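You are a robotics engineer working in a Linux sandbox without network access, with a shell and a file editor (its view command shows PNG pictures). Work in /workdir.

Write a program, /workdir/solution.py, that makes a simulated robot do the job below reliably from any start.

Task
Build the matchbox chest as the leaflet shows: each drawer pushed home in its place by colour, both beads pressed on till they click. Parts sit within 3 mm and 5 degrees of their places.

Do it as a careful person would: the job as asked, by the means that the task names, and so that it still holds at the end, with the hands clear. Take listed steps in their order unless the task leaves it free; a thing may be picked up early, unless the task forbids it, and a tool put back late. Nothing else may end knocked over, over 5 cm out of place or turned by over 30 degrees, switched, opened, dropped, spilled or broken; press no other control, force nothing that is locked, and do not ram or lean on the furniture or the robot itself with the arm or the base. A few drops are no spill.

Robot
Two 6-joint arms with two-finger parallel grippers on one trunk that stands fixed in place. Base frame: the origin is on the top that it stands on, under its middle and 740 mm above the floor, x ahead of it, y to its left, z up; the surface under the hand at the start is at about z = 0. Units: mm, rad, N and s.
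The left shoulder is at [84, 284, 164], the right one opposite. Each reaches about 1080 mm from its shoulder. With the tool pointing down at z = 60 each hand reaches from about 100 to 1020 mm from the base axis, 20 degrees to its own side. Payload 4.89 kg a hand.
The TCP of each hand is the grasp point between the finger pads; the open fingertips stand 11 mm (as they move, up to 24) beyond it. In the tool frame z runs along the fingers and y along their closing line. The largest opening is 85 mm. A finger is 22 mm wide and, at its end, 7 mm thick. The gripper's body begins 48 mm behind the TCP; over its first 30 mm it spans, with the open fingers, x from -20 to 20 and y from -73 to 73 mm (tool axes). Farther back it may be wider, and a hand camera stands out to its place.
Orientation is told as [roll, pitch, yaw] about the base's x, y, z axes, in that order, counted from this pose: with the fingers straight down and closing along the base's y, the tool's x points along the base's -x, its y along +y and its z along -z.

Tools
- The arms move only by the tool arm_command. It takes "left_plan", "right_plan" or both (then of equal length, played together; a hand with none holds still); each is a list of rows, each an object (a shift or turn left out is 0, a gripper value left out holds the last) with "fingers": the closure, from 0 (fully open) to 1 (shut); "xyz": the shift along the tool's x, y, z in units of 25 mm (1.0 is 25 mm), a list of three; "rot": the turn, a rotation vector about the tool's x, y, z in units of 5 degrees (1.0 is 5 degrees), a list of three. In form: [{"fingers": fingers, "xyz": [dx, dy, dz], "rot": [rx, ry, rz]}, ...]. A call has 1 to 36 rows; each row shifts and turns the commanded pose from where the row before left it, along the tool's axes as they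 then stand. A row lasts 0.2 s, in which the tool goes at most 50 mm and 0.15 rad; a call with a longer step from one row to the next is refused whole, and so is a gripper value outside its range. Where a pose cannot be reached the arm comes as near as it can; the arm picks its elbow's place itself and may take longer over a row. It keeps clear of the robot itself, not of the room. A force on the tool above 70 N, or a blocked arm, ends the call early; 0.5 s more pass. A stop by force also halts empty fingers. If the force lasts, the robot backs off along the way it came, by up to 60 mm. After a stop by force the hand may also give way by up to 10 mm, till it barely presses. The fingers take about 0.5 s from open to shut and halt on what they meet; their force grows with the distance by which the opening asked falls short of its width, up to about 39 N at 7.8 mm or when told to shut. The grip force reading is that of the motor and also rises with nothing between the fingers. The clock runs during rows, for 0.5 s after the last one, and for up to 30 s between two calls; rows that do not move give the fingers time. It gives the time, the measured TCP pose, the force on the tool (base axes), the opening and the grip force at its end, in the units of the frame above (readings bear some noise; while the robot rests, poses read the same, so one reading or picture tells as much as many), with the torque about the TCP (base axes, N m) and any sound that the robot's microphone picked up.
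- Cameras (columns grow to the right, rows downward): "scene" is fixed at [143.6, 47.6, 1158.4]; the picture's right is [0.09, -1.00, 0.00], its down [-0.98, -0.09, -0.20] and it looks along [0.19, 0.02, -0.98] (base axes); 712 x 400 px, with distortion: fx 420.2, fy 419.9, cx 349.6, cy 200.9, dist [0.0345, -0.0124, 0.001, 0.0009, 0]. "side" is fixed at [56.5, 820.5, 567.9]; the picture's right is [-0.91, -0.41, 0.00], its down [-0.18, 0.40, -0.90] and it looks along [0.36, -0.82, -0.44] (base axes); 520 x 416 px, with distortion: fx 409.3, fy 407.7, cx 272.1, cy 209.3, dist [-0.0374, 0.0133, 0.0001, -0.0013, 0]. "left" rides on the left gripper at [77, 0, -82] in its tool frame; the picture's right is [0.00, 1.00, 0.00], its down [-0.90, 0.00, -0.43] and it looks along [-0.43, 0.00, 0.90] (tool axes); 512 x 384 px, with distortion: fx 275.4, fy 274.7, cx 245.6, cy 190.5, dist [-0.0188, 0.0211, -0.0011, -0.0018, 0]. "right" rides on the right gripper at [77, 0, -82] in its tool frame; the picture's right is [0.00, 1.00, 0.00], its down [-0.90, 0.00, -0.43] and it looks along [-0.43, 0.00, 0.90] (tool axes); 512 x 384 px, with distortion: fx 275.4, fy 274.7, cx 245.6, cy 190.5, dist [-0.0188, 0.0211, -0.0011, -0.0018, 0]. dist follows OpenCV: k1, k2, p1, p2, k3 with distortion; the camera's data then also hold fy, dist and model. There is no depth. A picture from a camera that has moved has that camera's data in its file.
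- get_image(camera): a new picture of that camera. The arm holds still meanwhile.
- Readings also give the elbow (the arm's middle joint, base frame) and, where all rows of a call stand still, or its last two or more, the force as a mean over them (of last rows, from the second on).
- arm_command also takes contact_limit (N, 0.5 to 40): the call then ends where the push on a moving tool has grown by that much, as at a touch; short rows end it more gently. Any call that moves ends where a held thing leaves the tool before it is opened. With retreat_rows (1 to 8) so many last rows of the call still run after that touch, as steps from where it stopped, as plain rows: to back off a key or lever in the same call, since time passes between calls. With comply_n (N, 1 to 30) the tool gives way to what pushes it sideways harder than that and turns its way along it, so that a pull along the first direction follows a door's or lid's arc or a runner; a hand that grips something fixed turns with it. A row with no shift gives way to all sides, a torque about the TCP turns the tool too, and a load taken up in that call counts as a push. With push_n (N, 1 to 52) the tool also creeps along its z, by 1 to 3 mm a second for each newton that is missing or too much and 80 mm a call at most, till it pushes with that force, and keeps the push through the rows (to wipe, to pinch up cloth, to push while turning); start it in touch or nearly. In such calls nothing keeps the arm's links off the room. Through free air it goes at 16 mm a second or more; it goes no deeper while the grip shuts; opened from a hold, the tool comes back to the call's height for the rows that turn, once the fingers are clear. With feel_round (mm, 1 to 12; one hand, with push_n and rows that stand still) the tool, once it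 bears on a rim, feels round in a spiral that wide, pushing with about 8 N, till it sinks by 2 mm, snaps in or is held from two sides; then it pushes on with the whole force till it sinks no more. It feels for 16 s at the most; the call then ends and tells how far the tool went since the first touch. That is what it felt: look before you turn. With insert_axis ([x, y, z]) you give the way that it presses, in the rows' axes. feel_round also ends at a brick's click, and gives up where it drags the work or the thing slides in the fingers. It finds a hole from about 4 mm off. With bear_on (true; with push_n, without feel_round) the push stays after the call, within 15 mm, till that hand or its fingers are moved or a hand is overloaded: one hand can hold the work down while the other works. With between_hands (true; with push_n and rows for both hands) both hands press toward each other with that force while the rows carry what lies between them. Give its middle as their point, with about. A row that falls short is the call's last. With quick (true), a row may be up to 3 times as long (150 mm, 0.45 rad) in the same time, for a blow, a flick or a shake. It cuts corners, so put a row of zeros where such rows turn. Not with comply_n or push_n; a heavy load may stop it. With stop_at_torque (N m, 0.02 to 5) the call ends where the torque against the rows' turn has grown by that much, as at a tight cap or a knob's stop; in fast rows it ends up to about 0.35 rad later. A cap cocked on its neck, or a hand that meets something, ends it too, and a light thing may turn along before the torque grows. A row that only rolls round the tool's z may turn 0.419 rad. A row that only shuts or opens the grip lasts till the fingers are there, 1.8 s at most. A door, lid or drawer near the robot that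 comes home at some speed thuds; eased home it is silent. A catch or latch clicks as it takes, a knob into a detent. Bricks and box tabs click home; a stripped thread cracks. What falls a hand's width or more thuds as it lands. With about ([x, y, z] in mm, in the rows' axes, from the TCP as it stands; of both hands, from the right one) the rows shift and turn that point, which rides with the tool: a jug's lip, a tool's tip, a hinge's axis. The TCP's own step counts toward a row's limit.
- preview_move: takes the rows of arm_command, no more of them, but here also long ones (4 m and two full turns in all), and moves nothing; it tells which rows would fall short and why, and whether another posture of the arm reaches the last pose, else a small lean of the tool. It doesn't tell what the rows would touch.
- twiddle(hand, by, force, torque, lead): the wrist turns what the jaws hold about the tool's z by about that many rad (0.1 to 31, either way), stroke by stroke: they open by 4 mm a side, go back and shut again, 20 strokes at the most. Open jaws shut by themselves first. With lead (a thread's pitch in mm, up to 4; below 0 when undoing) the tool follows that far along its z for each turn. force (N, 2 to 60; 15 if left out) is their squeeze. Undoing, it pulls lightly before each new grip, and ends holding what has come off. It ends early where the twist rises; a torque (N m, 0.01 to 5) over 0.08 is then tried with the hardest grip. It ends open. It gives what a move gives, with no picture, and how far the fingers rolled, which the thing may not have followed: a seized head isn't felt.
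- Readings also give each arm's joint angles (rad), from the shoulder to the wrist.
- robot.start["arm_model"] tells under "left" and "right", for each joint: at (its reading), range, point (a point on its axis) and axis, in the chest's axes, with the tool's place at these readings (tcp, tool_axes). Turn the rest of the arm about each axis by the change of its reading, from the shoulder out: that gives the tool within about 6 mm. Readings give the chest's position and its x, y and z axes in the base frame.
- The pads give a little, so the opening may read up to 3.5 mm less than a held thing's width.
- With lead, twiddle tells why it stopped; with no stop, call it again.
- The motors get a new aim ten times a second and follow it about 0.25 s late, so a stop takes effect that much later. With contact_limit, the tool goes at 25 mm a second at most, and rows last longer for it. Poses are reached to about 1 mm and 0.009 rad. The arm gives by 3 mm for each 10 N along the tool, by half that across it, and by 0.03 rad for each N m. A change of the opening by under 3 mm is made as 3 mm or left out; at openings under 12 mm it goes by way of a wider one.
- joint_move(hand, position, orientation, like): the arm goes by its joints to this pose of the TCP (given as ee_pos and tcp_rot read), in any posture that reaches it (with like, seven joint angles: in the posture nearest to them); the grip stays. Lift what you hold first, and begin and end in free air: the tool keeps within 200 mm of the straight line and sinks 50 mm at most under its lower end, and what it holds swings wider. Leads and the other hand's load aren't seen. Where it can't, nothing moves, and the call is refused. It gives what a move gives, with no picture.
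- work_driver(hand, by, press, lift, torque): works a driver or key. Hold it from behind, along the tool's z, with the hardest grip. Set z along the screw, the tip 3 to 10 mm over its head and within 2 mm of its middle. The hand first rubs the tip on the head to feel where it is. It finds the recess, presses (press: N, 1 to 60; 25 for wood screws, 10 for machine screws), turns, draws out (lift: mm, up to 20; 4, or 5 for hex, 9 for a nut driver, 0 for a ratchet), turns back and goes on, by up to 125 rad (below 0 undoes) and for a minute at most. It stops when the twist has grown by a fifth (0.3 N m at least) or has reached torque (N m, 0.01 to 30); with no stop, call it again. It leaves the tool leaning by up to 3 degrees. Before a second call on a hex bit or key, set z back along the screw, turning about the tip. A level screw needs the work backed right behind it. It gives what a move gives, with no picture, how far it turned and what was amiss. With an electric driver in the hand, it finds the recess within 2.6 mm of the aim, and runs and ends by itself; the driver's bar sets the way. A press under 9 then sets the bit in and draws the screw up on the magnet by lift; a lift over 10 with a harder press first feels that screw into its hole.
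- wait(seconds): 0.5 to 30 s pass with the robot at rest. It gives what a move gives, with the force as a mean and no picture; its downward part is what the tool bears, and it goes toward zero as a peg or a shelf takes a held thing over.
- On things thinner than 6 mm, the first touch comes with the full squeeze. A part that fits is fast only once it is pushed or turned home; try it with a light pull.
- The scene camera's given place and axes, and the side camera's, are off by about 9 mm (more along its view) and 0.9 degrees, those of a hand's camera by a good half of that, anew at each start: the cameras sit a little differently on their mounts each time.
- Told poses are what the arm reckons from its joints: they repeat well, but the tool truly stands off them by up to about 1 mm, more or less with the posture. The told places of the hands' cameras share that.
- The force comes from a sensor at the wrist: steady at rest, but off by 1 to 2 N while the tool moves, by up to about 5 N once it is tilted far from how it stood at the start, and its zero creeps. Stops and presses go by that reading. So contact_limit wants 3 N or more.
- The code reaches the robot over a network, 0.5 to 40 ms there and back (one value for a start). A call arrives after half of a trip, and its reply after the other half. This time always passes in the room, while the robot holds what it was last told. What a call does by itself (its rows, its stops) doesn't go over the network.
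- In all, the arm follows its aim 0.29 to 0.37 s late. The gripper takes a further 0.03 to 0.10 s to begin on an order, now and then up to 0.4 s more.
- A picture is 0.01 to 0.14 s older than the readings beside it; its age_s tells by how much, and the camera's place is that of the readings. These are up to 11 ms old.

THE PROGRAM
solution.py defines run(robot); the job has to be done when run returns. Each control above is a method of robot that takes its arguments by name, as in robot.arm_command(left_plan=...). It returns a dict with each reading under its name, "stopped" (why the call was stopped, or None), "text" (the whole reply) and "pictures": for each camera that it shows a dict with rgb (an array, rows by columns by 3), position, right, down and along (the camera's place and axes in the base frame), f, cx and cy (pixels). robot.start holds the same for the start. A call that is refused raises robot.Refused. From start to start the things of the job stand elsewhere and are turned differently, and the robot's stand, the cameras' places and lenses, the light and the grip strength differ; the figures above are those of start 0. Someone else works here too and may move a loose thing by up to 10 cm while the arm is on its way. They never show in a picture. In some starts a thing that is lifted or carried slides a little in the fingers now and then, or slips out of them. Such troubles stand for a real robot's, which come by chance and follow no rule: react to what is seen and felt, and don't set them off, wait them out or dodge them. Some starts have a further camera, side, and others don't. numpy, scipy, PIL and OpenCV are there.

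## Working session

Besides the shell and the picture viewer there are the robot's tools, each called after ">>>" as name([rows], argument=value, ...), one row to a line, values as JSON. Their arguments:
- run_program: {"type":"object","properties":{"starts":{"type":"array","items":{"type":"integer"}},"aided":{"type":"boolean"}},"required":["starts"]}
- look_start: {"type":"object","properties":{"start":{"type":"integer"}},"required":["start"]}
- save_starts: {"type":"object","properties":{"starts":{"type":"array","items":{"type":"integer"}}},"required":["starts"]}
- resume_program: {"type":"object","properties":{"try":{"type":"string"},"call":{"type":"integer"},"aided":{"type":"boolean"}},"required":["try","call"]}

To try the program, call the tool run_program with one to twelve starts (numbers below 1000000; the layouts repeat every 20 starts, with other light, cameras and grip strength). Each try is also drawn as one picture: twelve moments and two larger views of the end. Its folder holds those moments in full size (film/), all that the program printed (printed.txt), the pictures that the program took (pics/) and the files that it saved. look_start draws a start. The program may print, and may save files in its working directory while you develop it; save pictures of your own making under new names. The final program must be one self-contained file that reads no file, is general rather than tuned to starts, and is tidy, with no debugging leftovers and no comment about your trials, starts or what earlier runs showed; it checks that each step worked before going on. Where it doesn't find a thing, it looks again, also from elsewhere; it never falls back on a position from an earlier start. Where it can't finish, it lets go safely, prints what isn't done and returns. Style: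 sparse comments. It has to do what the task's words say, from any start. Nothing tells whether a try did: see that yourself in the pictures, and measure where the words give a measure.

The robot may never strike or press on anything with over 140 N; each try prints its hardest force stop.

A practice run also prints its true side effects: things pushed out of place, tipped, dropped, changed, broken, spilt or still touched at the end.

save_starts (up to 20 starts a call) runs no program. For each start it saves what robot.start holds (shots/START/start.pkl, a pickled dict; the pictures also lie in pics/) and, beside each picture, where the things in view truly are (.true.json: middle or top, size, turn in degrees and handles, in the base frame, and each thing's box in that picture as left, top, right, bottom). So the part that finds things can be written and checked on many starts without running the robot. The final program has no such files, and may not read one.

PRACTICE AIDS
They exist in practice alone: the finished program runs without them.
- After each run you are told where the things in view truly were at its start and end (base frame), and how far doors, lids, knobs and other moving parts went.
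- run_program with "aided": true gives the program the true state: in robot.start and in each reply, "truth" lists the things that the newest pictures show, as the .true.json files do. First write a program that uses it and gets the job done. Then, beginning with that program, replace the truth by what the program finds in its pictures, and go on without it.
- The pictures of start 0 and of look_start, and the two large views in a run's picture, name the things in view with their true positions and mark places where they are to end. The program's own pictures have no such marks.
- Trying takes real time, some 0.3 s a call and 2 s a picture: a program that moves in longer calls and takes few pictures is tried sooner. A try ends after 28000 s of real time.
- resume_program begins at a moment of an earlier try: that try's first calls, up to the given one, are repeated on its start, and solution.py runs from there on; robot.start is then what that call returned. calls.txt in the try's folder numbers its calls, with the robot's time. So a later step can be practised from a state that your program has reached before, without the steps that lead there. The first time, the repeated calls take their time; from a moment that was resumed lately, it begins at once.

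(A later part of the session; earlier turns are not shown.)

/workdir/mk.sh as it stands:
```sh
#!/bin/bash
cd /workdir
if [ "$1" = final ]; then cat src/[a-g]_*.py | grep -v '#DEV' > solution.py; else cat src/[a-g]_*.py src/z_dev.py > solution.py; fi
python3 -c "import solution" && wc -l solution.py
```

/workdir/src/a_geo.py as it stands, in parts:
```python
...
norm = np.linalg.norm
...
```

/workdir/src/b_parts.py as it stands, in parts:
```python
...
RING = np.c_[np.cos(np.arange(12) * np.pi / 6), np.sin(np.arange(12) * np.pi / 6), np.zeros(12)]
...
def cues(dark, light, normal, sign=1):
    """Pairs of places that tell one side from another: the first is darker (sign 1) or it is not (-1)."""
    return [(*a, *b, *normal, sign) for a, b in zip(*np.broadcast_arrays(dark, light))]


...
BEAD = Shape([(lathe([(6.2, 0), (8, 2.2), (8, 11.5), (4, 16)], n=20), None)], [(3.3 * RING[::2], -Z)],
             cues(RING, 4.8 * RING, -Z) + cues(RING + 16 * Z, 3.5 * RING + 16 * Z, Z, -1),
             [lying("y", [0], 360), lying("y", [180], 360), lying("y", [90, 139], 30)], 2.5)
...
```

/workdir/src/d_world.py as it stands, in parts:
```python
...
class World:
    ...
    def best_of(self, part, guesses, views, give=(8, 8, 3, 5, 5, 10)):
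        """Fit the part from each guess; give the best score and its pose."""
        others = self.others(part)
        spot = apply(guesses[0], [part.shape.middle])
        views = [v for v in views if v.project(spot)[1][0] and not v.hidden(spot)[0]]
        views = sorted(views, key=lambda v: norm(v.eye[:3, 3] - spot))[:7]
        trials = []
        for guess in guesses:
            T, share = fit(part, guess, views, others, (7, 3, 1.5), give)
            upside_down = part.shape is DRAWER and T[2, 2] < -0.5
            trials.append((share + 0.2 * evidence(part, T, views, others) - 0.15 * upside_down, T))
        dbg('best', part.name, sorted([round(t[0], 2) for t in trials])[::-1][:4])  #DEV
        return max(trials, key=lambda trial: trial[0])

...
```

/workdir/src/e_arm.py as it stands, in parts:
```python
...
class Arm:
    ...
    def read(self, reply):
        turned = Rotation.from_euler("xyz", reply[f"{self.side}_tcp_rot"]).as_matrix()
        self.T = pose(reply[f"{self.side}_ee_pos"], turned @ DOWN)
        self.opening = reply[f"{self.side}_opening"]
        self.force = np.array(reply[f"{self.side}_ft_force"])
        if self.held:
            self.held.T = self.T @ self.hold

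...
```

```bash
cd /workdir; python3 - <<'E'
s=open('src/b_parts.py').read()
s=s.replace("cues(RING, 4.8 * RING, -Z) + cues(RING + 16 * Z, 3.5 * RING + 16 * Z, Z, -1),","cues(RING, 4.8 * RING, -Z),")
open('src/b_parts.py','w').write(s)
s=open('src/d_world.py').read()
s=s.replace("""        for guess in guesses:
""","""        for guess in guesses:
            if part.shape is BEAD:
                swing = 0.5 + 8 * norm(guess[:2, 2])
                give = (5, 5, 5, swing, 0.5, swing)
""")
open('src/d_world.py','w').write(s)
E
export OMP_NUM_THREADS=1 OPENBLAS_NUM_THREADS=1; python3 t9.py 0 & python3 t9.py 1; wait; ./mk.sh
```

```text
_start3 bead 0.80 90/90 | bead 0.71 0/0 | sto l c0.0 l-6 r0 | sto l c0.0 l-0 r0 | sto l c0.0 l-0 r0 | top l c0.0 l-0 r0 | bea r c9.2 l-15 r3.5 2s | bea r c0.0 l0 r2 | cre l c0.0 l0 r0 | blu r c0.0 l19 r20 | gre r c0.0 l20 r20 | red r c0.0 l19 r20 | blu r c2.0 l0 r30 | gre r c0.0 l19 r20 | red r c0.0 l20 r20
start12 bead 0.85 139/139 | bead 0.74 0/0 | sto l c0.0 l-0 r0 | sto l c0.0 l-5 r0 | sto l c0.0 l-0 r0 | top l c0.0 l-0 r0 | bea STAGED l c12.2 l-34 rNone 3s | bea r c0.0 l0 r2 | cre l c0.0 l0 r0 | blu r c0.0 l20 r20 | gre r c0.0 l20 r20 | red r c1.0 l8 r22 | blu r c0.0 l19 r20 | gre r c0.0 l20 r20 | red r c0.0 l23 r20
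start15 bead 0.86 0/0 | bead 0.89 0/0 | sto l c1.0 l-0 r0 | sto l c0.0 l-0 r0 | sto l c0.0 l-0 r0 | top l c0.0 l0 r0 | bea r c0.0 l0 r2 | bea r c0.0 l0 r2 | cre l c0.0 l0 r0 | blu r c0.0 l19 r20 | gre r c0.0 l20 r20 | red r c0.0 l21 r20 | blu STAGED r c5.0 l-0 rNone 6s | gre r c0.0 l20 r20 | red r c0.0 l20 r20
start10 bead 0.69 0/0 | bead 0.74 0/0 | sto l c0.0 l-6 r0 | sto l c0.0 l-0 r0 | sto l c0.0 l-0 r0 | top l c0.0 l-0 r0 | bea r c0.0 l0 r2 | bea r c0.0 l0 r2 | cre l c0.0 l0 r0 | blu r c0.0 l20 r20 | gre r c0.0 l20 r20 | red r c2.0 l22 r30 | blu STAGED r c6.0 l-0 rNone 6s | gre r c0.0 l20 r20 | red r c1.0 l9 r20
_start5 bead 0.89 0/0 | bead 0.86 0/0 | sto l c1.2 l-7 r0 | sto l c0.0 l0 r0 | sto l c0.0 l-0 r0 | top l c0.0 l-8 r0 | bea r c0.0 l0 r2 | bea r c0.0 l-0 r2 | cre l c0.0 l0 r0 | blu r c0.0 l19 r20 | gre r c0.0 l20 r20 | red r c0.0 l18 r20 | blu r c0.0 l19 r20 | gre r c0.0 l20 r20 | red r c0.0 l20 r20
start17 bead 0.86 0/0 | bead 0.84 0/0 | sto l c0.0 l-0 r0 | sto l c0.0 l-0 r0 | sto l c0.0 l0 r0 | top l c1.0 l-3 r0 | bea r c0.0 l0 r2 | bea r c0.0 l0 r2 | cre l c0.0 l0 r0 | blu r c0.0 l20 r20 | gre r c1.0 l10 r22 | red r c0.0 l19 r20 | blu STAGED r c7.5 l16 rNone 4s | gre r c0.0 l19 r20 | red r c0.0 l20 r20
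_start9 bead 0.76 0/0 | bead 0.74 90/90 | sto l c1.2 l-6 r0 | sto l c0.0 l-0 r0 | sto l c0.0 l-0 r0 | top l c0.0 l0 r0 | bea r c0.0 l0 r2 | bead NONE | cre l c0.0 l1 r0 | blu r c0.0 l19 r20 | gre r c0.0 l20 r20 | red r c0.0 l21 r20 | blu r c0.0 l20 r20 | gre r c0.0 l20 r20 | red r c0.0 l20 r20
_start7 bead 0.89 0/0 | bead 0.82 90/90 | storey NONE | sto l c0.0 l-8 r0 | sto l c0.0 l-0 r0 | top l c0.0 l-0 r0 | bea r c0.0 l0 r2 | bea r c9.2 l-15 r3.5 2s | cre l c0.0 l1 r0 | blu r c0.0 l20 r20 | gre r c0.0 l20 r20 | red r c0.0 l20 r20 | blu r c0.0 l20 r20 | gre r c0.0 l20 r20 | red r c1.0 l9 r20
1370 solution.py
```

```bash
cd /workdir && ls && cat mk.sh && wc -l src/* && cat src/a_geo.py src/b_parts.py
```

```text
ba.py
base.py
cal0_left.npy
cal0_right.npy
crop.py
dev.py
explore1.py
explore2.py
explore3.py
explore4.py
explore5.py
explore6.py
geo.py
mk.sh
mont.py
pics
runs
shots
solution.py
src
start0
stats.py
t1.py
t10.py
t2.py
t3.py
t4.py
t5.py
t6.py
t7.py
t8.py
t9.py
v
#!/bin/bash
cd /workdir
if [ "$1" = final ]; then cat src/[a-g]_*.py | grep -v '#DEV' > solution.py; else cat src/[a-g]_*.py src/z_dev.py > solution.py; fi
python3 -c "import solution" && wc -l solution.py
  152 src/a_geo.py
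  100 src/b_parts.py
  275 src/c_vision.py
  135 src/d_world.py
   58 src/dev_collect.py
  170 src/e_arm.py
   37 src/f_grips.py
  461 src/g_task.py
   40 src/z_dev.py
 1428 total
"""Build the matchbox chest: three storeys, top, beads, crest, then the drawers by colour.

Units are mm and degrees. A pose is a 4 x 4 matrix in the base frame. Every part has the axes
that it takes in the finished chest: x to the back, y to the left, z up, origin under its middle.
"""
from collections import namedtuple
from functools import lru_cache
from itertools import combinations, product

import cv2
import numpy as np
from scipy.optimize import least_squares, linprog
from scipy.spatial import ConvexHull
from scipy.spatial.transform import Rotation


# ---------------------------------------------------------------- poses and solids

DOWN = np.diag([-1.0, 1.0, -1.0])
inv = np.linalg.inv
norm = np.linalg.norm


def pose(p=(0, 0, 0), R=None):
    T = np.eye(4)
    T[:3, 3] = p
    if R is not None:
        T[:3, :3] = R
    return T


def shift(x=0.0, y=0.0, z=0.0):
    return pose((x, y, z))


def turn(axis, angle):
    return pose(R=Rotation.from_euler(axis, angle, degrees=True).as_matrix())


def apply(T, points):
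    return np.asarray(points, float) @ T[:3, :3].T + T[:3, 3]


def tool_pose(p, yaw, lean=0.0, roll=0.0):
    """Fingers down, camera on the -x side; lean tips the hand towards its camera."""
    return pose(p, Rotation.from_euler("ZXY", [yaw, roll, -lean], degrees=True).as_matrix() @ DOWN)


def tool_angles(T):
    yaw, roll, lean = Rotation.from_matrix(T[:3, :3] @ DOWN).as_euler("ZXY", degrees=True)
    return np.array([yaw, -lean, roll])


def turn_between(A, B):
    """Rotation vector (rad, in A's axes) that takes A to B."""
    return Rotation.from_matrix(A[:3, :3].T @ B[:3, :3]).as_rotvec()


def gap(A, B):
    return norm(A[:3, 3] - B[:3, 3]), np.degrees(norm(turn_between(A, B)))


def heading(T):
    return np.degrees(np.arctan2(T[1, 0] - T[0, 1], T[0, 0] + T[1, 1]))


def wrap(angle):
    return (angle + 180) % 360 - 180


def along(a, b, step):
    n = max(1, int(round(norm(b - a) / step)))
    return a + np.outer((np.arange(n) + 0.5) / n, b - a)


class Solid:
    """Convex hull of some points, with its planes and its edges."""

    def __init__(self, points):
        points = np.asarray(points, float)
        hull = ConvexHull(points)
        self.corners = points[hull.vertices]
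        self.planes = np.unique(hull.equations.round(6), axis=0)
        self.edges = []
        for i, neighbours in enumerate(hull.neighbors):
            for k, j in enumerate(neighbours):
                first, second = hull.equations[[i, j], :3]
                if i < j and first @ second < 0.9999:
                    self.edges.append((*points[np.delete(hull.simplices[i], k)], first, second))
        self.facets = points[hull.simplices]

    def distance(self, points):
        """Lower bound of the distance, negative inside."""
        return (points @ self.planes[:, :3].T + self.planes[:, 3]).max(-1)

    def hides(self, points, eye, margin):
        depth = points @ self.planes[:, :3].T + self.planes[:, 3] - margin
        rate = (eye - points) @ self.planes[:, :3].T + 1e-9
        enter = np.where(rate < 0, -depth / rate, 0).max(1)
        leave = np.where(rate > 0, -depth / rate, 1).min(1)
        return enter < leave

    def skin(self, step):
        """Points about step apart all over the surface."""
        points = []
        for a, b, c in self.facets:
            n = int(2 * max(norm(b - a), norm(c - a), norm(c - b)) / step) + 1
            i, j = np.triu_indices(n + 1)
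            points.append(a + np.outer(i / n, b - a) + np.outer(1 - j / n, c - a))
        points = np.vstack(points)
        _, first = np.unique(np.floor(points / step), axis=0, return_index=True)
        return np.vstack([self.corners, points[first]])


def box(x, y, z):
    """Each side is a half width or a (from, to) pair."""
    return Solid(list(product(*[(-s, s) if np.isscalar(s) else s for s in (x, y, z)])))


def lathe(profile, y=0.0, n=16):
    angles = np.arange(n) * 2 * np.pi / n
    return Solid([(r * np.cos(a), y + r * np.sin(a), z) for r, z in profile for a in angles])


def tip_length(opening):
    """How far the fingertips stand beyond the TCP."""
    return np.interp(opening, [0, 21, 42, 53, 64, 75, 85], [24.2, 24.3, 22.5, 20.6, 18.1, 14.9, 11.2])


@lru_cache(None)
def finger_solids(opening):
    half, tip = opening / 2, tip_length(opening)
    solids = [Solid([(a * x, b * y, z) for a in (-1, 1) for b in (-1, 1)
                     for x, y, z in ((15, 16, -48), (20, 24, -60), (20, 24, -101))])]
    for s in (-1, 1):
        outlines = (
            (11, [(half, tip), (half + 7, tip), (half, tip - 38), (half + 7, tip - 38)]),
            (8, [(half + 7, tip - 5), (half + 12, tip - 6), (half + 14, tip - 38), (half + 7, tip - 38)]),
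            (14, [(half + 1, tip - 37), (half + 15, tip - 37), (half + 34, tip - 46), (half + 34, tip - 58),
                  (half + 3, tip - 58)]),
            (20, [(half + 1, tip - 43), (half + 15, tip - 40), (half + 18, tip - 50), (5, -66), (5, -90), (30, -90)]),
            (15, [(half + 20, tip - 46), (half + 34, tip - 46), (half / 3 + 58, -92), (30, -92)]),
        )
        solids += [Solid([(x, s * y, z) for x in (-w, w) for y, z in outline]) for w, outline in outlines]
    return solids


@lru_cache(None)
def hand_skin(opening):
    camera = Solid([(x, y, z) for y in (-17, 17) for x, z in ((62, -90), (89, -79), (102, -103), (76, -117), (38, -126))])
    bulk = [camera, box((-55, -28), 20, (-118, -82)), lathe([(39, -101), (39, -190)]), lathe([(55, -190), (55, -300)])]
    return np.vstack([s.skin(5) for s in finger_solids(opening)] + [s.skin(step) for s, step in zip(bulk, (6, 8, 12, 20))])


# ---------------------------------------------------------------- the kit

BOARD_TOP = 12.0
POST_Y, POST_TOP = 57.5, 112.0
BAY_Y = 25.0
LEAFLET_ROWS = (("blue", "green"), ("red", "blue"), ("green", "red"))  # bottom up, left then right
X, Y, Z = np.eye(3)
RING = np.c_[np.cos(np.arange(12) * np.pi / 6), np.sin(np.arange(12) * np.pi / 6), np.zeros(12)]


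def window(centre, normal, across, width, height):
    """A rectangular hole in a face, as its outline and the face's normal."""
    up = np.cross(normal, across)
    return np.array([centre + a * across * width / 2 + b * up * height / 2
                     for a, b in ((-1, -1), (1, -1), (1, 1), (-1, 1))]), normal


def post_holes(height):
    return [window(y * Y + z * Z, n, X, 7.7, 7.7) for y in (-POST_Y, POST_Y) for z, n in ((0, -Z), (height, Z))]


def cues(dark, light, normal, sign=1):
    """Pairs of places that tell one side from another: the first is darker (sign 1) or it is not (-1)."""
    return [(*a, *b, *normal, sign) for a, b in zip(*np.broadcast_arrays(dark, light))]


def lying(axis, tips, spin=180):
    """Ways to lie that have the same footprint."""
    return [turn("z", yaw) @ turn(axis, tip) for tip in tips for yaw in range(0, 360, spin)]


class Shape:
    """Solids with their colour (None: the part's own), holes in the first one, and the ways to lie, upright first."""

    def __init__(self, pieces, holes=(), cues=(), rests=(), step=4.0):
        self.solids = [solid for solid, _ in pieces]
        self.colours = [colour for _, colour in pieces]
        self.cues = np.reshape(cues, (-1, 10))
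        self.rests = rests
        self.skin = np.vstack([solid.skin(step) for solid in self.solids])
        self.corners = np.vstack([solid.corners for solid in self.solids])
        self.middle = (self.solids[0].corners.min(0) + self.solids[0].corners.max(0)) / 2
        self.radius = norm(self.corners - self.middle, axis=1).max()
        rows = []
        for k, solid in enumerate(self.solids):
            for a, b, first, second in solid.edges:
                rows += [(*p, *(b - a) / norm(b - a), *first, *second, *(first + second), k, 0)
                         for p in along(a, b, step)]
        for outline, normal in holes:
            for a, b in zip(outline, np.roll(outline, -1, 0)):
                inward = outline.mean(0) - (a + b) / 2
                trim = (b - a) * (0.12 if norm(b - a) < 10 else 0.04)
                rows += [(*p, *(b - a) / norm(b - a), *normal, *normal, *inward / norm(inward), 0, 1)
                         for p in along(a + trim, b - trim, min(step, norm(b - a) / 4))]
        rows = np.array(rows)
        self.point, self.tangent, self.first, self.second, self.outward = np.split(rows[:, :15], 5, axis=1)
        self.piece, self.hole = rows[:, 15].astype(int), rows[:, 16] > 0
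        self.sharp = (self.first * self.second).sum(1) < 0.3


POST = [(3.1, 12), (3.1, POST_TOP - 3), (2.2, POST_TOP - 0.9), (0.8, POST_TOP)]
PLINTH = Shape([(box(37, 74, (0, 12)), None), (lathe(POST, -POST_Y), "wood"), (lathe(POST, POST_Y), "wood")],
               rests=[lying("x", [0], 360)])

BAYS = np.array([(29, y, 20.5) for y in (-43, -37, -31, -19, -13, -7, 7, 13, 19, 31, 37, 43)])
PILLARS = np.sign(BAYS) * (29, 57, 19)
STOREY = Shape([(box(29, 66, (0, 27)), None)],
               post_holes(27) + [window(-29 * X + y * Y + 13.5 * Z, -X, Y, 47.6, 22.2) for y in (-BAY_Y, BAY_Y)],
               cues(BAYS - 58 * X, PILLARS - 58 * X, -X) + cues(BAYS, PILLARS, X, -1),
               [lying("x", [0]), lying("y", [90, -90], 360)])

SLOT = np.array([(18, y, 9) for y in range(-10, 11, 4)])
TOP = Shape([(box(29.5, 72, (0, 9)), None)], post_holes(9) + [window(18 * X + 9 * Z, Z, X, 5.6, 30.6)],
            cues(SLOT, SLOT - 8 * X, Z) + cues(SLOT - 36 * X, SLOT - 28 * X, Z, -1), [lying("x", [0])])

GABLE = Solid([(x, s * y, z) for x in (-2.6, 2.6) for s in (-1, 1) for y, z in ((36, 8), (36, 12.5), (9, 40))])
CREST = Shape([(GABLE, None), (box(2.5, 14.5, (0, 8)), None)], rests=[lying("y", [90])], step=2.5)

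BEAD = Shape([(lathe([(6.2, 0), (8, 2.2), (8, 11.5), (4, 16)], n=20), None)], [(3.3 * RING[::2], -Z)],
             cues(RING, 4.8 * RING, -Z),
             [lying("y", [0], 360), lying("y", [180], 360), lying("y", [90, 139], 30)], 2.5)

KNOB = Solid([(x, r * c, 10 + r * s) for c, s, _ in RING for x, r in ((-31, 2), (-33, 4.4), (-35.5, 4.4), (-37.3, 1.5))])
DRAWER = Shape([(box((-27, 26.6), 23.2, (0, 20)), None), (KNOB, "yellow")], [window(20 * Z, Z, X, 48.2, 42)],
               cues([(-34, y, 11) for y in (-16, -13, 13, 16)], 1.2 * RING[::3] + (-34, 0, 11), 0 * Z),
               [lying("x", [0], 90), lying("x", [180], 90), lying("x", [90, -90]), lying("y", [90], 360)], 3.0)
DRAWER_FRONT = Shape([(box((-27, -26), 23.2, (0, 20)), None), (KNOB, "yellow")], step=2.0)


class Part:
    def __init__(self, name, shape, colour, T=None):
        self.name, self.shape, self.colour, self.T = name, shape, colour, T
        self.placed = False
        self.tumbled = shape is BEAD  # it may lie any way up

    @property
    def middle(self):
        return apply(self.T, self.shape.middle)
```

```bash
cd /workdir && cat src/c_vision.py src/d_world.py
```

```text
# ---------------------------------------------------------------- seeing

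HUES = {"red": (-15, 11), "brown": (12, 27), "wood": (26, 64), "warm": (-10, 45), "green": (80, 165), "blue": (195, 250)}


def sample(image, pixels):
    return cv2.remap(image, np.ascontiguousarray(pixels, np.float32), None, cv2.INTER_LINEAR, borderMode=cv2.BORDER_REPLICATE)


def ramp(value, zero, one):
    return np.clip((value - zero) / (one - zero), 0, 1)


class Camera:
    """How a hand's camera differs from what is told of it."""

    def __init__(self):
        self.correction = np.eye(4)
        self.cast = np.ones(3, np.float32)


class View:
    def __init__(self, picture, camera, tool, opening):
        self.rgb, self.camera, self.tool = picture["rgb"], camera, tool
        self.fingers = finger_solids(int(round(opening)))
        self.focal = np.array([picture["f"], picture.get("fy", picture["f"])])
        self.centre = np.array([picture["cx"], picture["cy"]])
        self.dist = np.array(picture.get("dist", np.zeros(5)), float)
        u, _, v = np.linalg.svd(np.array([picture["right"], picture["down"], picture["along"]]).T)
        self.told = pose(picture["position"], u @ v)
        self.signals = {}

    @property
    def eye(self):
        return self.told @ self.camera.correction

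    def project(self, points):
        """Pixels of the points, and whether they lie in the picture."""
        local = apply(inv(self.eye), points)
        x, y = np.clip(np.moveaxis(local[..., :2] / np.maximum(local[..., 2:], 1), -1, 0), -1.3, 1.3)
        k1, k2, p1, p2, k3 = self.dist
        r = x * x + y * y
        radial = 1 + r * (k1 + r * (k2 + r * k3))
        pixels = np.stack([x * radial + 2 * p1 * x * y + p2 * (r + 2 * x * x),
                           y * radial + 2 * p2 * x * y + p1 * (r + 2 * y * y)], -1) * self.focal + self.centre
        size = np.array(self.rgb.shape[1::-1])
        return pixels, (abs(pixels - size / 2) < size / 2 - 6).all(-1) & (local[..., 2] > 20)

    def rays(self, pixels):
        """Directions through the pixels, in the camera's axes."""
        K = np.c_[np.diag([*self.focal, 0])[:, :2], [*self.centre, 1]]
        flat = cv2.undistortPoints(np.asarray(pixels, float).reshape(-1, 1, 2), K, self.dist)[:, 0]
        return np.c_[flat, np.ones(len(flat))]

    def hidden(self, points, others=(), margin=1.0):
        """Which points lie behind the fingers or behind other parts."""
        eye = self.eye[:3, 3]
        sight = points.mean(0) - eye
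        reach = norm(points - points.mean(0), axis=1).max()
        groups = [(self.fingers, self.tool, margin)]
        for other in others:
            t = np.clip((other.middle - eye) @ sight / (sight @ sight), 0, 1)
            if norm(eye + t * sight - other.middle) < other.shape.radius + reach:
                groups.append((other.shape.solids, other.T, -0.6))
        result = np.zeros(len(points), bool)
        for solids, T, grown in groups:
            local, source = apply(inv(T), points), apply(inv(T), eye)
            for solid in solids:
                result |= solid.hides(local, source, grown)
        return result

    def open_sky(self):
        """Small picture that is 0 on the fingers."""
        if "sky" not in self.signals:
            h, w = self.rgb.shape[:2]
            grid = np.stack(np.meshgrid(np.arange(0, w, 8), np.arange(0, h, 8)), -1)
            free = ~self.hidden(apply(self.eye, 300 * self.rays(grid)), margin=2.5)
            self.signals["sky"] = free.reshape(grid.shape[:2]).astype(np.float32)
        return self.signals["sky"]

    def signal(self, colour):
        """How strongly each pixel shows the colour: 0 on grey and on other hues."""
        if colour not in self.signals:
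            rgb = self.rgb.astype(np.float32) / self.camera.cast
            hue, saturation, _ = cv2.split(cv2.cvtColor(cv2.GaussianBlur(rgb, (0, 0), 0.8), cv2.COLOR_RGB2HSV))
            hue = (hue + 60) % 360 - 60
            if colour == "yellow":
                match = ramp(hue, 32, 38) * ramp(hue, 75, 65) * ramp(hue + 40 * saturation, 56, 63)
            else:
                low, high = HUES[colour]
                match = ramp(hue, low - 3, low + 3) * ramp(hue, high + 3, high - 3)
            self.signals[colour] = (rgb.max(2) * match * ramp(saturation, 0.07, 0.2)).astype(np.float32)
        return self.signals[colour]


def calibrate(camera, views):
    """Find the camera's colour cast and its true place on the hand; give the points that this triangulates."""
    pixels = np.vstack([cv2.blur(v.rgb, (3, 3))[130::4, ::4].reshape(-1, 3) for v in views]).astype(np.float32)
    pixels = pixels[pixels.mean(1) > 35]
    camera.cast = np.median(pixels / pixels.mean(1, keepdims=True), 0)

    sift = cv2.SIFT_create(3000, contrastThreshold=0.012, enable_precise_upscale=True)
    features = []
    for view in views:
        free = cv2.resize(view.open_sky(), view.rgb.shape[1::-1]) > 0.99
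        keys, descriptors = sift.detectAndCompute(cv2.cvtColor(view.rgb, cv2.COLOR_RGB2GRAY), free.astype(np.uint8))
        features.append((view.rays([k.pt for k in keys]), descriptors, [k.size for k in keys]))
    pairs = []
    for i, j in combinations(range(len(views)), 2):
        for m, n in cv2.BFMatcher().knnMatch(features[i][1], features[j][1], k=2):
            if m.distance < 0.75 * n.distance and features[i][2][m.queryIdx] < 8:
                pairs.append((i, j, *features[i][0][m.queryIdx], *features[j][0][m.trainIdx]))
    pairs = np.array(pairs)
    told = np.array([v.told for v in views])

    def correction(x):
        return pose(x[:3], Rotation.from_rotvec(x[3:], degrees=True).as_matrix())

    def triangulate(x, pairs):
        A, B = (told @ correction(x))[pairs[:, :2].T.astype(int)]
        a, b = np.einsum("nij,nj->ni", A[:, :3, :3], pairs[:, 2:5]), np.einsum("nij,nj->ni", B[:, :3, :3], pairs[:, 5:])
        base, across = B[:, :3, 3] - A[:, :3, 3], np.cross(a, b)
        slopes = [np.einsum("nji,nj->ni", C[:, :3, :2], np.cross(base, ray)) for C, ray in ((A, b), (B, a))]
        miss = views[0].focal[0] * (across * base).sum(1) / norm(np.hstack(slopes), axis=1)
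        depth = (np.cross(base, b) * across).sum(1) / (across * across).sum(1)
        return miss, A[:, :3, 3] + a * depth[:, None], depth

    x = np.zeros(6)
    for limit, scale in ((20, 3), (6, 1), (3, 0.4)):
        miss, points, depth = triangulate(x, pairs)
        good = pairs[(abs(miss) < limit) & (depth > 100) & (points[:, 2] > -60) & (points[:, 2] < 300)]
        x = least_squares(lambda x: triangulate(x, good)[0], x, loss="cauchy", f_scale=scale, x_scale=[1, 1, 1, .2, .2, .2]).x
    camera.correction = correction(x)
    miss, points, _ = triangulate(x, good)
    return points[abs(miss) < 0.5]


def in_sight(part, T, view, others, points, pieces):
    """Which of these points of the part lie in the picture with nothing before them."""
    shape, eye = part.shape, apply(inv(T), view.eye[:3, 3])
    seen = view.project(apply(T, points))[1]
    for k, solid in enumerate(shape.solids if len(shape.solids) > 1 else ()):
        seen &= (pieces == k) | ~solid.hides(points, eye, 0.7)
    return seen & ~view.hidden(apply(T, points), others) if seen.any() else seen


def visible_edges(part, T, view, others):
    """The edge points worth measuring in this view, and the way from each to its darker side."""
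    shape = part.shape
    sight = apply(inv(T), view.eye[:3, 3]) - shape.point
    sight /= norm(sight, axis=1, keepdims=True)
    swap = (shape.second @ T[2, :3] > shape.first @ T[2, :3])[:, None]
    upper, lower = np.where(swap, shape.second, shape.first), np.where(swap, shape.first, shape.second)
    a, b = (sight * upper).sum(1), (sight * lower).sum(1)
    outline = (a * b < 0) & (~shape.sharp | (np.maximum(a, b) > 0.28))
    crease = shape.sharp & (upper @ T[2, :3] > 0.6) & (a > 0.28) & (b > 0)
    chosen = np.flatnonzero(np.where(shape.hole, a > 0.3, outline | crease) & (abs((sight * shape.tangent).sum(1)) < 0.95))
    chosen = chosen[in_sight(part, T, view, others, shape.point[chosen], shape.piece[chosen])]
    for other in others if part.placed else ():
        if other.placed and other.shape in (STOREY, TOP):
            chosen = chosen[other.shape.solids[0].distance(apply(inv(other.T) @ T, shape.point[chosen])) > 1.5]
    return chosen, np.where(crease[:, None], lower - upper, shape.outward)[chosen]


def measure_edges(part, T, view, chosen, outward, reach):
    """For each edge point: pixels to the edge seen, its contrast, and pixels per mm of a shift."""
    shape = part.shape
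    points = apply(T, shape.point[chosen])
    pixels = view.project(points)[0]
    slope = np.stack([view.project(points + 0.1 * axis)[0] - pixels for axis in (X, Y, Z)], -1) * 10
    tangent = np.einsum("nij,nj->ni", slope, shape.tangent[chosen] @ T[:3, :3].T)
    tangent /= norm(tangent, axis=1, keepdims=True)
    normal = tangent[:, ::-1] * (1, -1)
    gradient = np.einsum("ni,nij->nj", normal, slope)
    sign = np.sign((gradient * (outward @ T[:3, :3].T)).sum(1))[:, None]
    normal, gradient = normal * sign, gradient * sign

    span = int(2 * max(2.0, reach * np.median(norm(gradient, axis=1))))
    steps = np.arange(-span - 8, span + 9) / 2
    lines = [pixels[:, None] + steps[:, None] * normal[:, None] + side * tangent[:, None] for side in (-1.2, 0, 1.2)]
    strength = np.zeros(lines[0].shape[:2], np.float32)
    for k in np.unique(shape.piece[chosen]):
        rows = shape.piece[chosen] == k
        strength[rows] = sum(sample(view.signal(shape.colours[k] or part.colour), line[rows]) for line in lines) / 3
    mean = cv2.blur(strength, (5, 1))
    inside, outside = mean[:, 5:-11], mean[:, 11:-5]
    contrast = (inside - outside) / (inside + outside + 35)
    best = (contrast * (1 - 0.5 * (steps[8:-8] / steps[-9]) ** 2)).argmax(1)
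    rows = np.arange(len(chosen))[:, None]

    profile = sum(sample(view.rgb, line).astype(np.float32) for line in lines)[rows, best[:, None] + np.arange(17)]
    jump = profile[:, 2:6].mean(1) - profile[:, 11:15].mean(1)
    fall = np.maximum(np.einsum("nkc,nc->nk", profile[:, 2:-4] - profile[:, 4:-2], jump), 0)
    fall = np.maximum(fall - 0.5 * fall.max(1, keepdims=True), 0) + 1e-6
    offset = steps[8 + best] + fall @ np.arange(-5, 6) / 2 / fall.sum(1)
    return offset, contrast[rows[:, 0], best], gradient


def fit(part, T, views, others=(), reaches=(8, 4, 2, 1), give=(10, 10, 10, 10, 10, 10), anchor=None):
    """Move the part from T, by about `give` (its own axes), till its edges lie on those in the views.

    Gives the pose and the share of the edges that were found.
    """
    anchor, middle, share = T if anchor is None else anchor, shift(*part.shape.middle), 0.0
    stiffness = np.diag(1 / np.array(give, float) ** 2)
    for reach in reaches:
        found = []
        for view in views:
            chosen, outward = visible_edges(part, T, view, others)
            if len(chosen) > 4:
                offset, contrast, gradient = measure_edges(part, T, view, chosen, outward, reach)
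                gradient = gradient @ T[:3, :3]
                lever = np.radians(np.cross(part.shape.point[chosen] - part.shape.middle, gradient))
                found.append(np.c_[offset, ramp(contrast, 0.1, 0.35), gradient, lever])
        if sum(map(len, found)) < 15:
            return T, 0.0
        found = np.vstack(found)
        offset, trust, J = found[:, 0], found[:, 1], found[:, 2:]
        moved = inv(anchor @ middle) @ T @ middle
        moved = np.r_[moved[:3, 3], np.degrees(turn_between(np.eye(4), moved))]
        step = np.zeros(6)
        for scale in np.geomspace(max(1.0, reach * np.median(norm(J[:, :3], axis=1))), max(0.5, reach / 5), 6):
            weight = trust / (1 + ((offset - J @ step) / scale) ** 2) / max(1.0, scale) ** 2 / 2
            step = np.linalg.solve(J.T @ (J * weight[:, None]) + stiffness, J.T @ (weight * offset) - stiffness @ moved)
        T = T @ middle @ pose(step[:3], Rotation.from_rotvec(step[3:], degrees=True).as_matrix()) @ inv(middle)
        share = np.mean(trust * np.exp(-((offset - J @ step) / 1.2) ** 2))
    return T, share


def cues_in_sight(part, T, view, others):
    cues, piece = part.shape.cues, len(part.shape.solids) - 1
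    sight = apply(inv(T), view.eye[:3, 3]) - cues[:, :3]
    facing = (sight * cues[:, 6:9]).sum(1) >= 0.45 * norm(sight, axis=1) * norm(cues[:, 6:9], axis=1)
    return cues[facing & in_sight(part, T, view, others, cues[:, :3], piece) & in_sight(part, T, view, others, cues[:, 3:6], piece)]


def evidence(part, T, views, others=()):
    """From -1 to 1: do the views show the part this way round? 0 where they can't tell."""
    votes = [np.zeros(6)]
    for view in views:
        seen = cues_in_sight(part, T, view, others)
        if len(seen):
            signal = view.signal(part.shape.colours[-1] or part.colour)
            dark, light = sample(signal, view.project(apply(T, [seen[:, :3], seen[:, 3:6]]))[0]) + 10
            votes.append(seen[:, 9] * (2 * ramp(dark / light, 0.75, 0.45) - 1))
    return np.concatenate(votes).mean()


def plan_view(colour, views, cells):
    """For each cell, the share of the views in which it shows the colour."""
    votes, seen = np.zeros((2, *cells.shape[:2]), np.float32)
    for view in views:
        pixels, inside = view.project(cells)
        inside &= sample(view.open_sky(), pixels / 8) > 0.99
        votes += inside * ramp(sample(view.signal(colour), pixels), 12, 35)
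        seen += inside
    return votes / np.maximum(seen, 1.5)


def footprints(share, outline, cell):
    """Cells and turns at which the outline matches the plan view, the best first."""
    size = int((norm(outline, axis=1).max() + 10) / cell)
    grid = np.stack(np.mgrid[-size:size + 1, -size:size + 1], -1) * cell
    planes = ConvexHull(outline).equations
    yaws = np.arange(0, 180, 6 if size * cell > 30 else 180)
    matches = []
    for yaw in yaws:
        distance = (grid @ turn("z", yaw)[:2, :2] @ planes[:, :2].T + planes[:, 2]).max(-1)
        body, rim = distance < 0.5, (distance > 3) & (distance < 9)
        matches.append(cv2.filter2D(share, -1, body / body.sum() - 0.7 * rim / rim.sum(), borderType=cv2.BORDER_CONSTANT))
    best, which = np.max(matches, 0), np.argmax(matches, 0)
    peaks = np.argwhere((best == cv2.dilate(best, np.ones((13, 13)))) & (best > 0.3))
    return [(i, j, yaws[which[i, j]]) for i, j in sorted(peaks, key=lambda p: -best[tuple(p)])]


# ---------------------------------------------------------------- what stands where

BASES = {"left": np.array([60.0, 420.0]), "right": np.array([60.0, -420.0])}
TRUNK = Shape([(box((-60, 82), 58, (0, 118)), None), (box((-30, 45), 32, (0, 700)), None)], step=50)
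PEDESTAL = Shape([(lathe([(78, 0), (78, 240)]), None)], step=50)
BOARD = Shape([(box((-165, 135), 420, (-BOARD_TOP, 0)), None)], step=50)  # these about the plinth
CRADLE = Shape([(box(45, 82, (0, 9)), None)], step=50)
STAND = Shape([(box(10, 22.5, (0, 8)), None)], step=50)
STAND_PLACE = shift(-105, 345)
BESIDE_BOARD = Shape([(box((-175, -35), (-700, -495), (-12, 18)), None), (box((-400, -190), (-700, -530), (-12, 85)), None)], step=50)
FOUND = 0.5


class World:
    def __init__(self):
        self.plinth = Part("plinth", PLINTH, "brown")
        self.storeys = [Part("storey", STOREY, "wood") for _ in LEAFLET_ROWS]
        self.top = Part("top", TOP, "brown")
        self.crest = Part("crest", CREST, "warm")
        self.beads = [Part("bead", BEAD, "yellow") for _ in range(2)]
        self.drawers = [Part(f"{colour} drawer", DRAWER, colour) for row in LEAFLET_ROWS for colour in row]
        self.loose = [*self.storeys, self.top, *self.drawers, *self.beads, self.crest]
        self.robot = [Part("trunk", TRUNK, None, shift())] + [Part("arm", PEDESTAL, None, shift(*p)) for p in BASES.values()]
        self.fixed = []
        self.board = None
        self.leaflet = np.array([0, 0, 0, -1000.0])

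    def lay_out(self, cloud):
        """Place the board about the plinth, and the leaflet by the points seen behind it."""
        plinth = self.plinth
        if plinth.T[0, 0] < 0:
            plinth.T = plinth.T @ turn("z", 180)
        plinth.placed = True
        self.board = shift(*plinth.T[:2, 3], BOARD_TOP) @ turn("z", heading(plinth.T))
        self.fixed = [Part("board", shape, None, self.board) for shape in (BOARD, CRADLE, BESIDE_BOARD)]
        self.fixed.append(Part("stand", STAND, None, self.board @ STAND_PLACE))
        back = plinth.T[0, 3] + 140
        cloud = cloud[(cloud[:, 0] > back) & (cloud[:, 0] < back + 190) & (cloud[:, 2] > 25) & (cloud[:, 2] < 260)]
        b, c, a = 0, 0, back + 10
        if len(cloud) > 100:
            b, c, a = least_squares(lambda x: cloud[:, 1:] @ x[:2] + x[2] - cloud[:, 0], [0, 0.5, a], loss="cauchy", f_scale=2).x
        self.leaflet = np.array([1, -b, -c, -a]) / norm([1, b, c])

    def others(self, part=None):
        return [other for other in (self.plinth, *self.loose) if other is not part and other.T is not None]

    def clearance(self, points, obstacles, limit=30.0):
        """Distance from the points to the table, the leaflet and the obstacles, if under the limit."""
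        least = min(limit, points[:, 2].min() + 1.3, -(points @ self.leaflet[:3] + self.leaflet[3]).max() - 3)
        low, high = points.min(0) - limit, points.max(0) + limit
        for thing in obstacles:
            corners = apply(thing.T, thing.shape.corners)
            first, last = corners.min(0), corners.max(0)
            if (first < high).all() and (last > low).all():
                near = points[((points > first - limit) & (points < last + limit)).all(1)]
                if len(near):
                    local = apply(inv(thing.T), near)
                    spare = 1.3 if thing.shape is BOARD else 0
                    least = min(least, *(solid.distance(local).min() + spare for solid in thing.shape.solids))
        return least

    def covered(self, part, points, margin=0.0):
        """Which points lie over or under the part's body."""
        level = np.concatenate([points[..., :2], np.full_like(points[..., :1], part.middle[2])], -1)
        return part.shape.solids[0].distance(apply(inv(part.T), level)) < margin

    def ground(self, points, others):
        """Height of what a thing would rest on at these points."""
        if self.board is None:
            return np.full(points.shape[:-1], BOARD_TOP)
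        height = BOARD_TOP * self.covered(self.fixed[0], points)
        for other in others:
            if other.shape in (PLINTH, STOREY, TOP):
                top = apply(other.T, other.shape.solids[0].corners)[:, 2].max()
                height = np.maximum(height, top * self.covered(other, points, 0 if other.shape is PLINTH else -4))
        return height

    def rest(self, shape, xy, turned, others=()):
        """Pose of the shape when it lies at xy, turned so; over a step it tips."""
        T = shift(*xy) @ turned @ shift(*-shape.middle)
        points = apply(T, shape.skin)
        ground = self.ground(points, others)
        lift, tip = (ground - points[:, 2]).max(), np.zeros(3)
        if np.ptp(ground) > 0 and shape is not BEAD:
            levers = np.c_[np.ones(len(points)), points[:, :2] - xy]
            lift, a, b = linprog([1, 0, 0], -levers, points[:, 2] - ground, bounds=[(None, None), (-.4, .4), (-.4, .4)]).x
            tip = np.array([b, -a, 0])
        return pose((*xy, lift), Rotation.from_rotvec(tip).as_matrix()) @ turned @ shift(*-shape.middle)

    def best_of(self, part, guesses, views, give=(8, 8, 3, 5, 5, 10)):
        """Fit the part from each guess; give the best score and its pose."""
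        others = self.others(part)
        spot = apply(guesses[0], [part.shape.middle])
        views = [v for v in views if v.project(spot)[1][0] and not v.hidden(spot)[0]]
        views = sorted(views, key=lambda v: norm(v.eye[:3, 3] - spot))[:7]
        trials = []
        for guess in guesses:
            if part.shape is BEAD:
                swing = 0.5 + 8 * norm(guess[:2, 2])
                give = (5, 5, 5, swing, 0.5, swing)
            T, share = fit(part, guess, views, others, (7, 3, 1.5), give)
            upside_down = part.shape is DRAWER and T[2, 2] < -0.5
            trials.append((share + 0.2 * evidence(part, T, views, others) - 0.15 * upside_down, T))
        dbg('best', part.name, sorted([round(t[0], 2) for t in trials])[::-1][:4])  #DEV
        return max(trials, key=lambda trial: trial[0])

    def find(self, part, views):
        """Search the views for the part; sets its pose, or None."""
        part.T, cell, others, shape = None, 2.5, self.others(part), part.shape
        if shape is CREST:
            score, T = self.best_of(part, [self.board @ STAND_PLACE @ shift(z=1)], views, (2, 2, 1, 2, 2, 2))
            if score > 0.35:
                part.T = T
                return True
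        cells = np.stack(np.meshgrid(np.arange(70, 560, cell), np.arange(-660, 520, cell), 0, indexing="ij"), -1)[:, :, 0]
        supports = others if part.tumbled else ()
        ground = self.ground(cells, supports)
        free = np.ones(ground.shape, bool)
        for other in others:
            if other.colour == part.colour or shape is CREST and not other.placed:
                free &= ~self.covered(other, cells, 4)
        best = FOUND
        for turns in shape.rests if part.tumbled and shape is not BEAD else shape.rests[:1]:
            body = apply(turns[0], shape.solids[0].corners - shape.middle)
            cells[..., 2] = ground + 0.6 * np.ptp(body[:, 2])
            share = plan_view(part.colour, views, cells) * free
            for i, j, yaw in footprints(share, body[:, :2], cell)[:3]:
                guesses = [self.rest(shape, cells[i, j, :2], turn("z", yaw) @ turned, supports) for turned in turns]
                score, T = self.best_of(part, guesses, views)
                if score > best and all(norm(apply(T, shape.middle) - other.middle) > 12 for other in others):
                    best, part.T = score + 0.1, T
                    break
        return part.T is not None
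```

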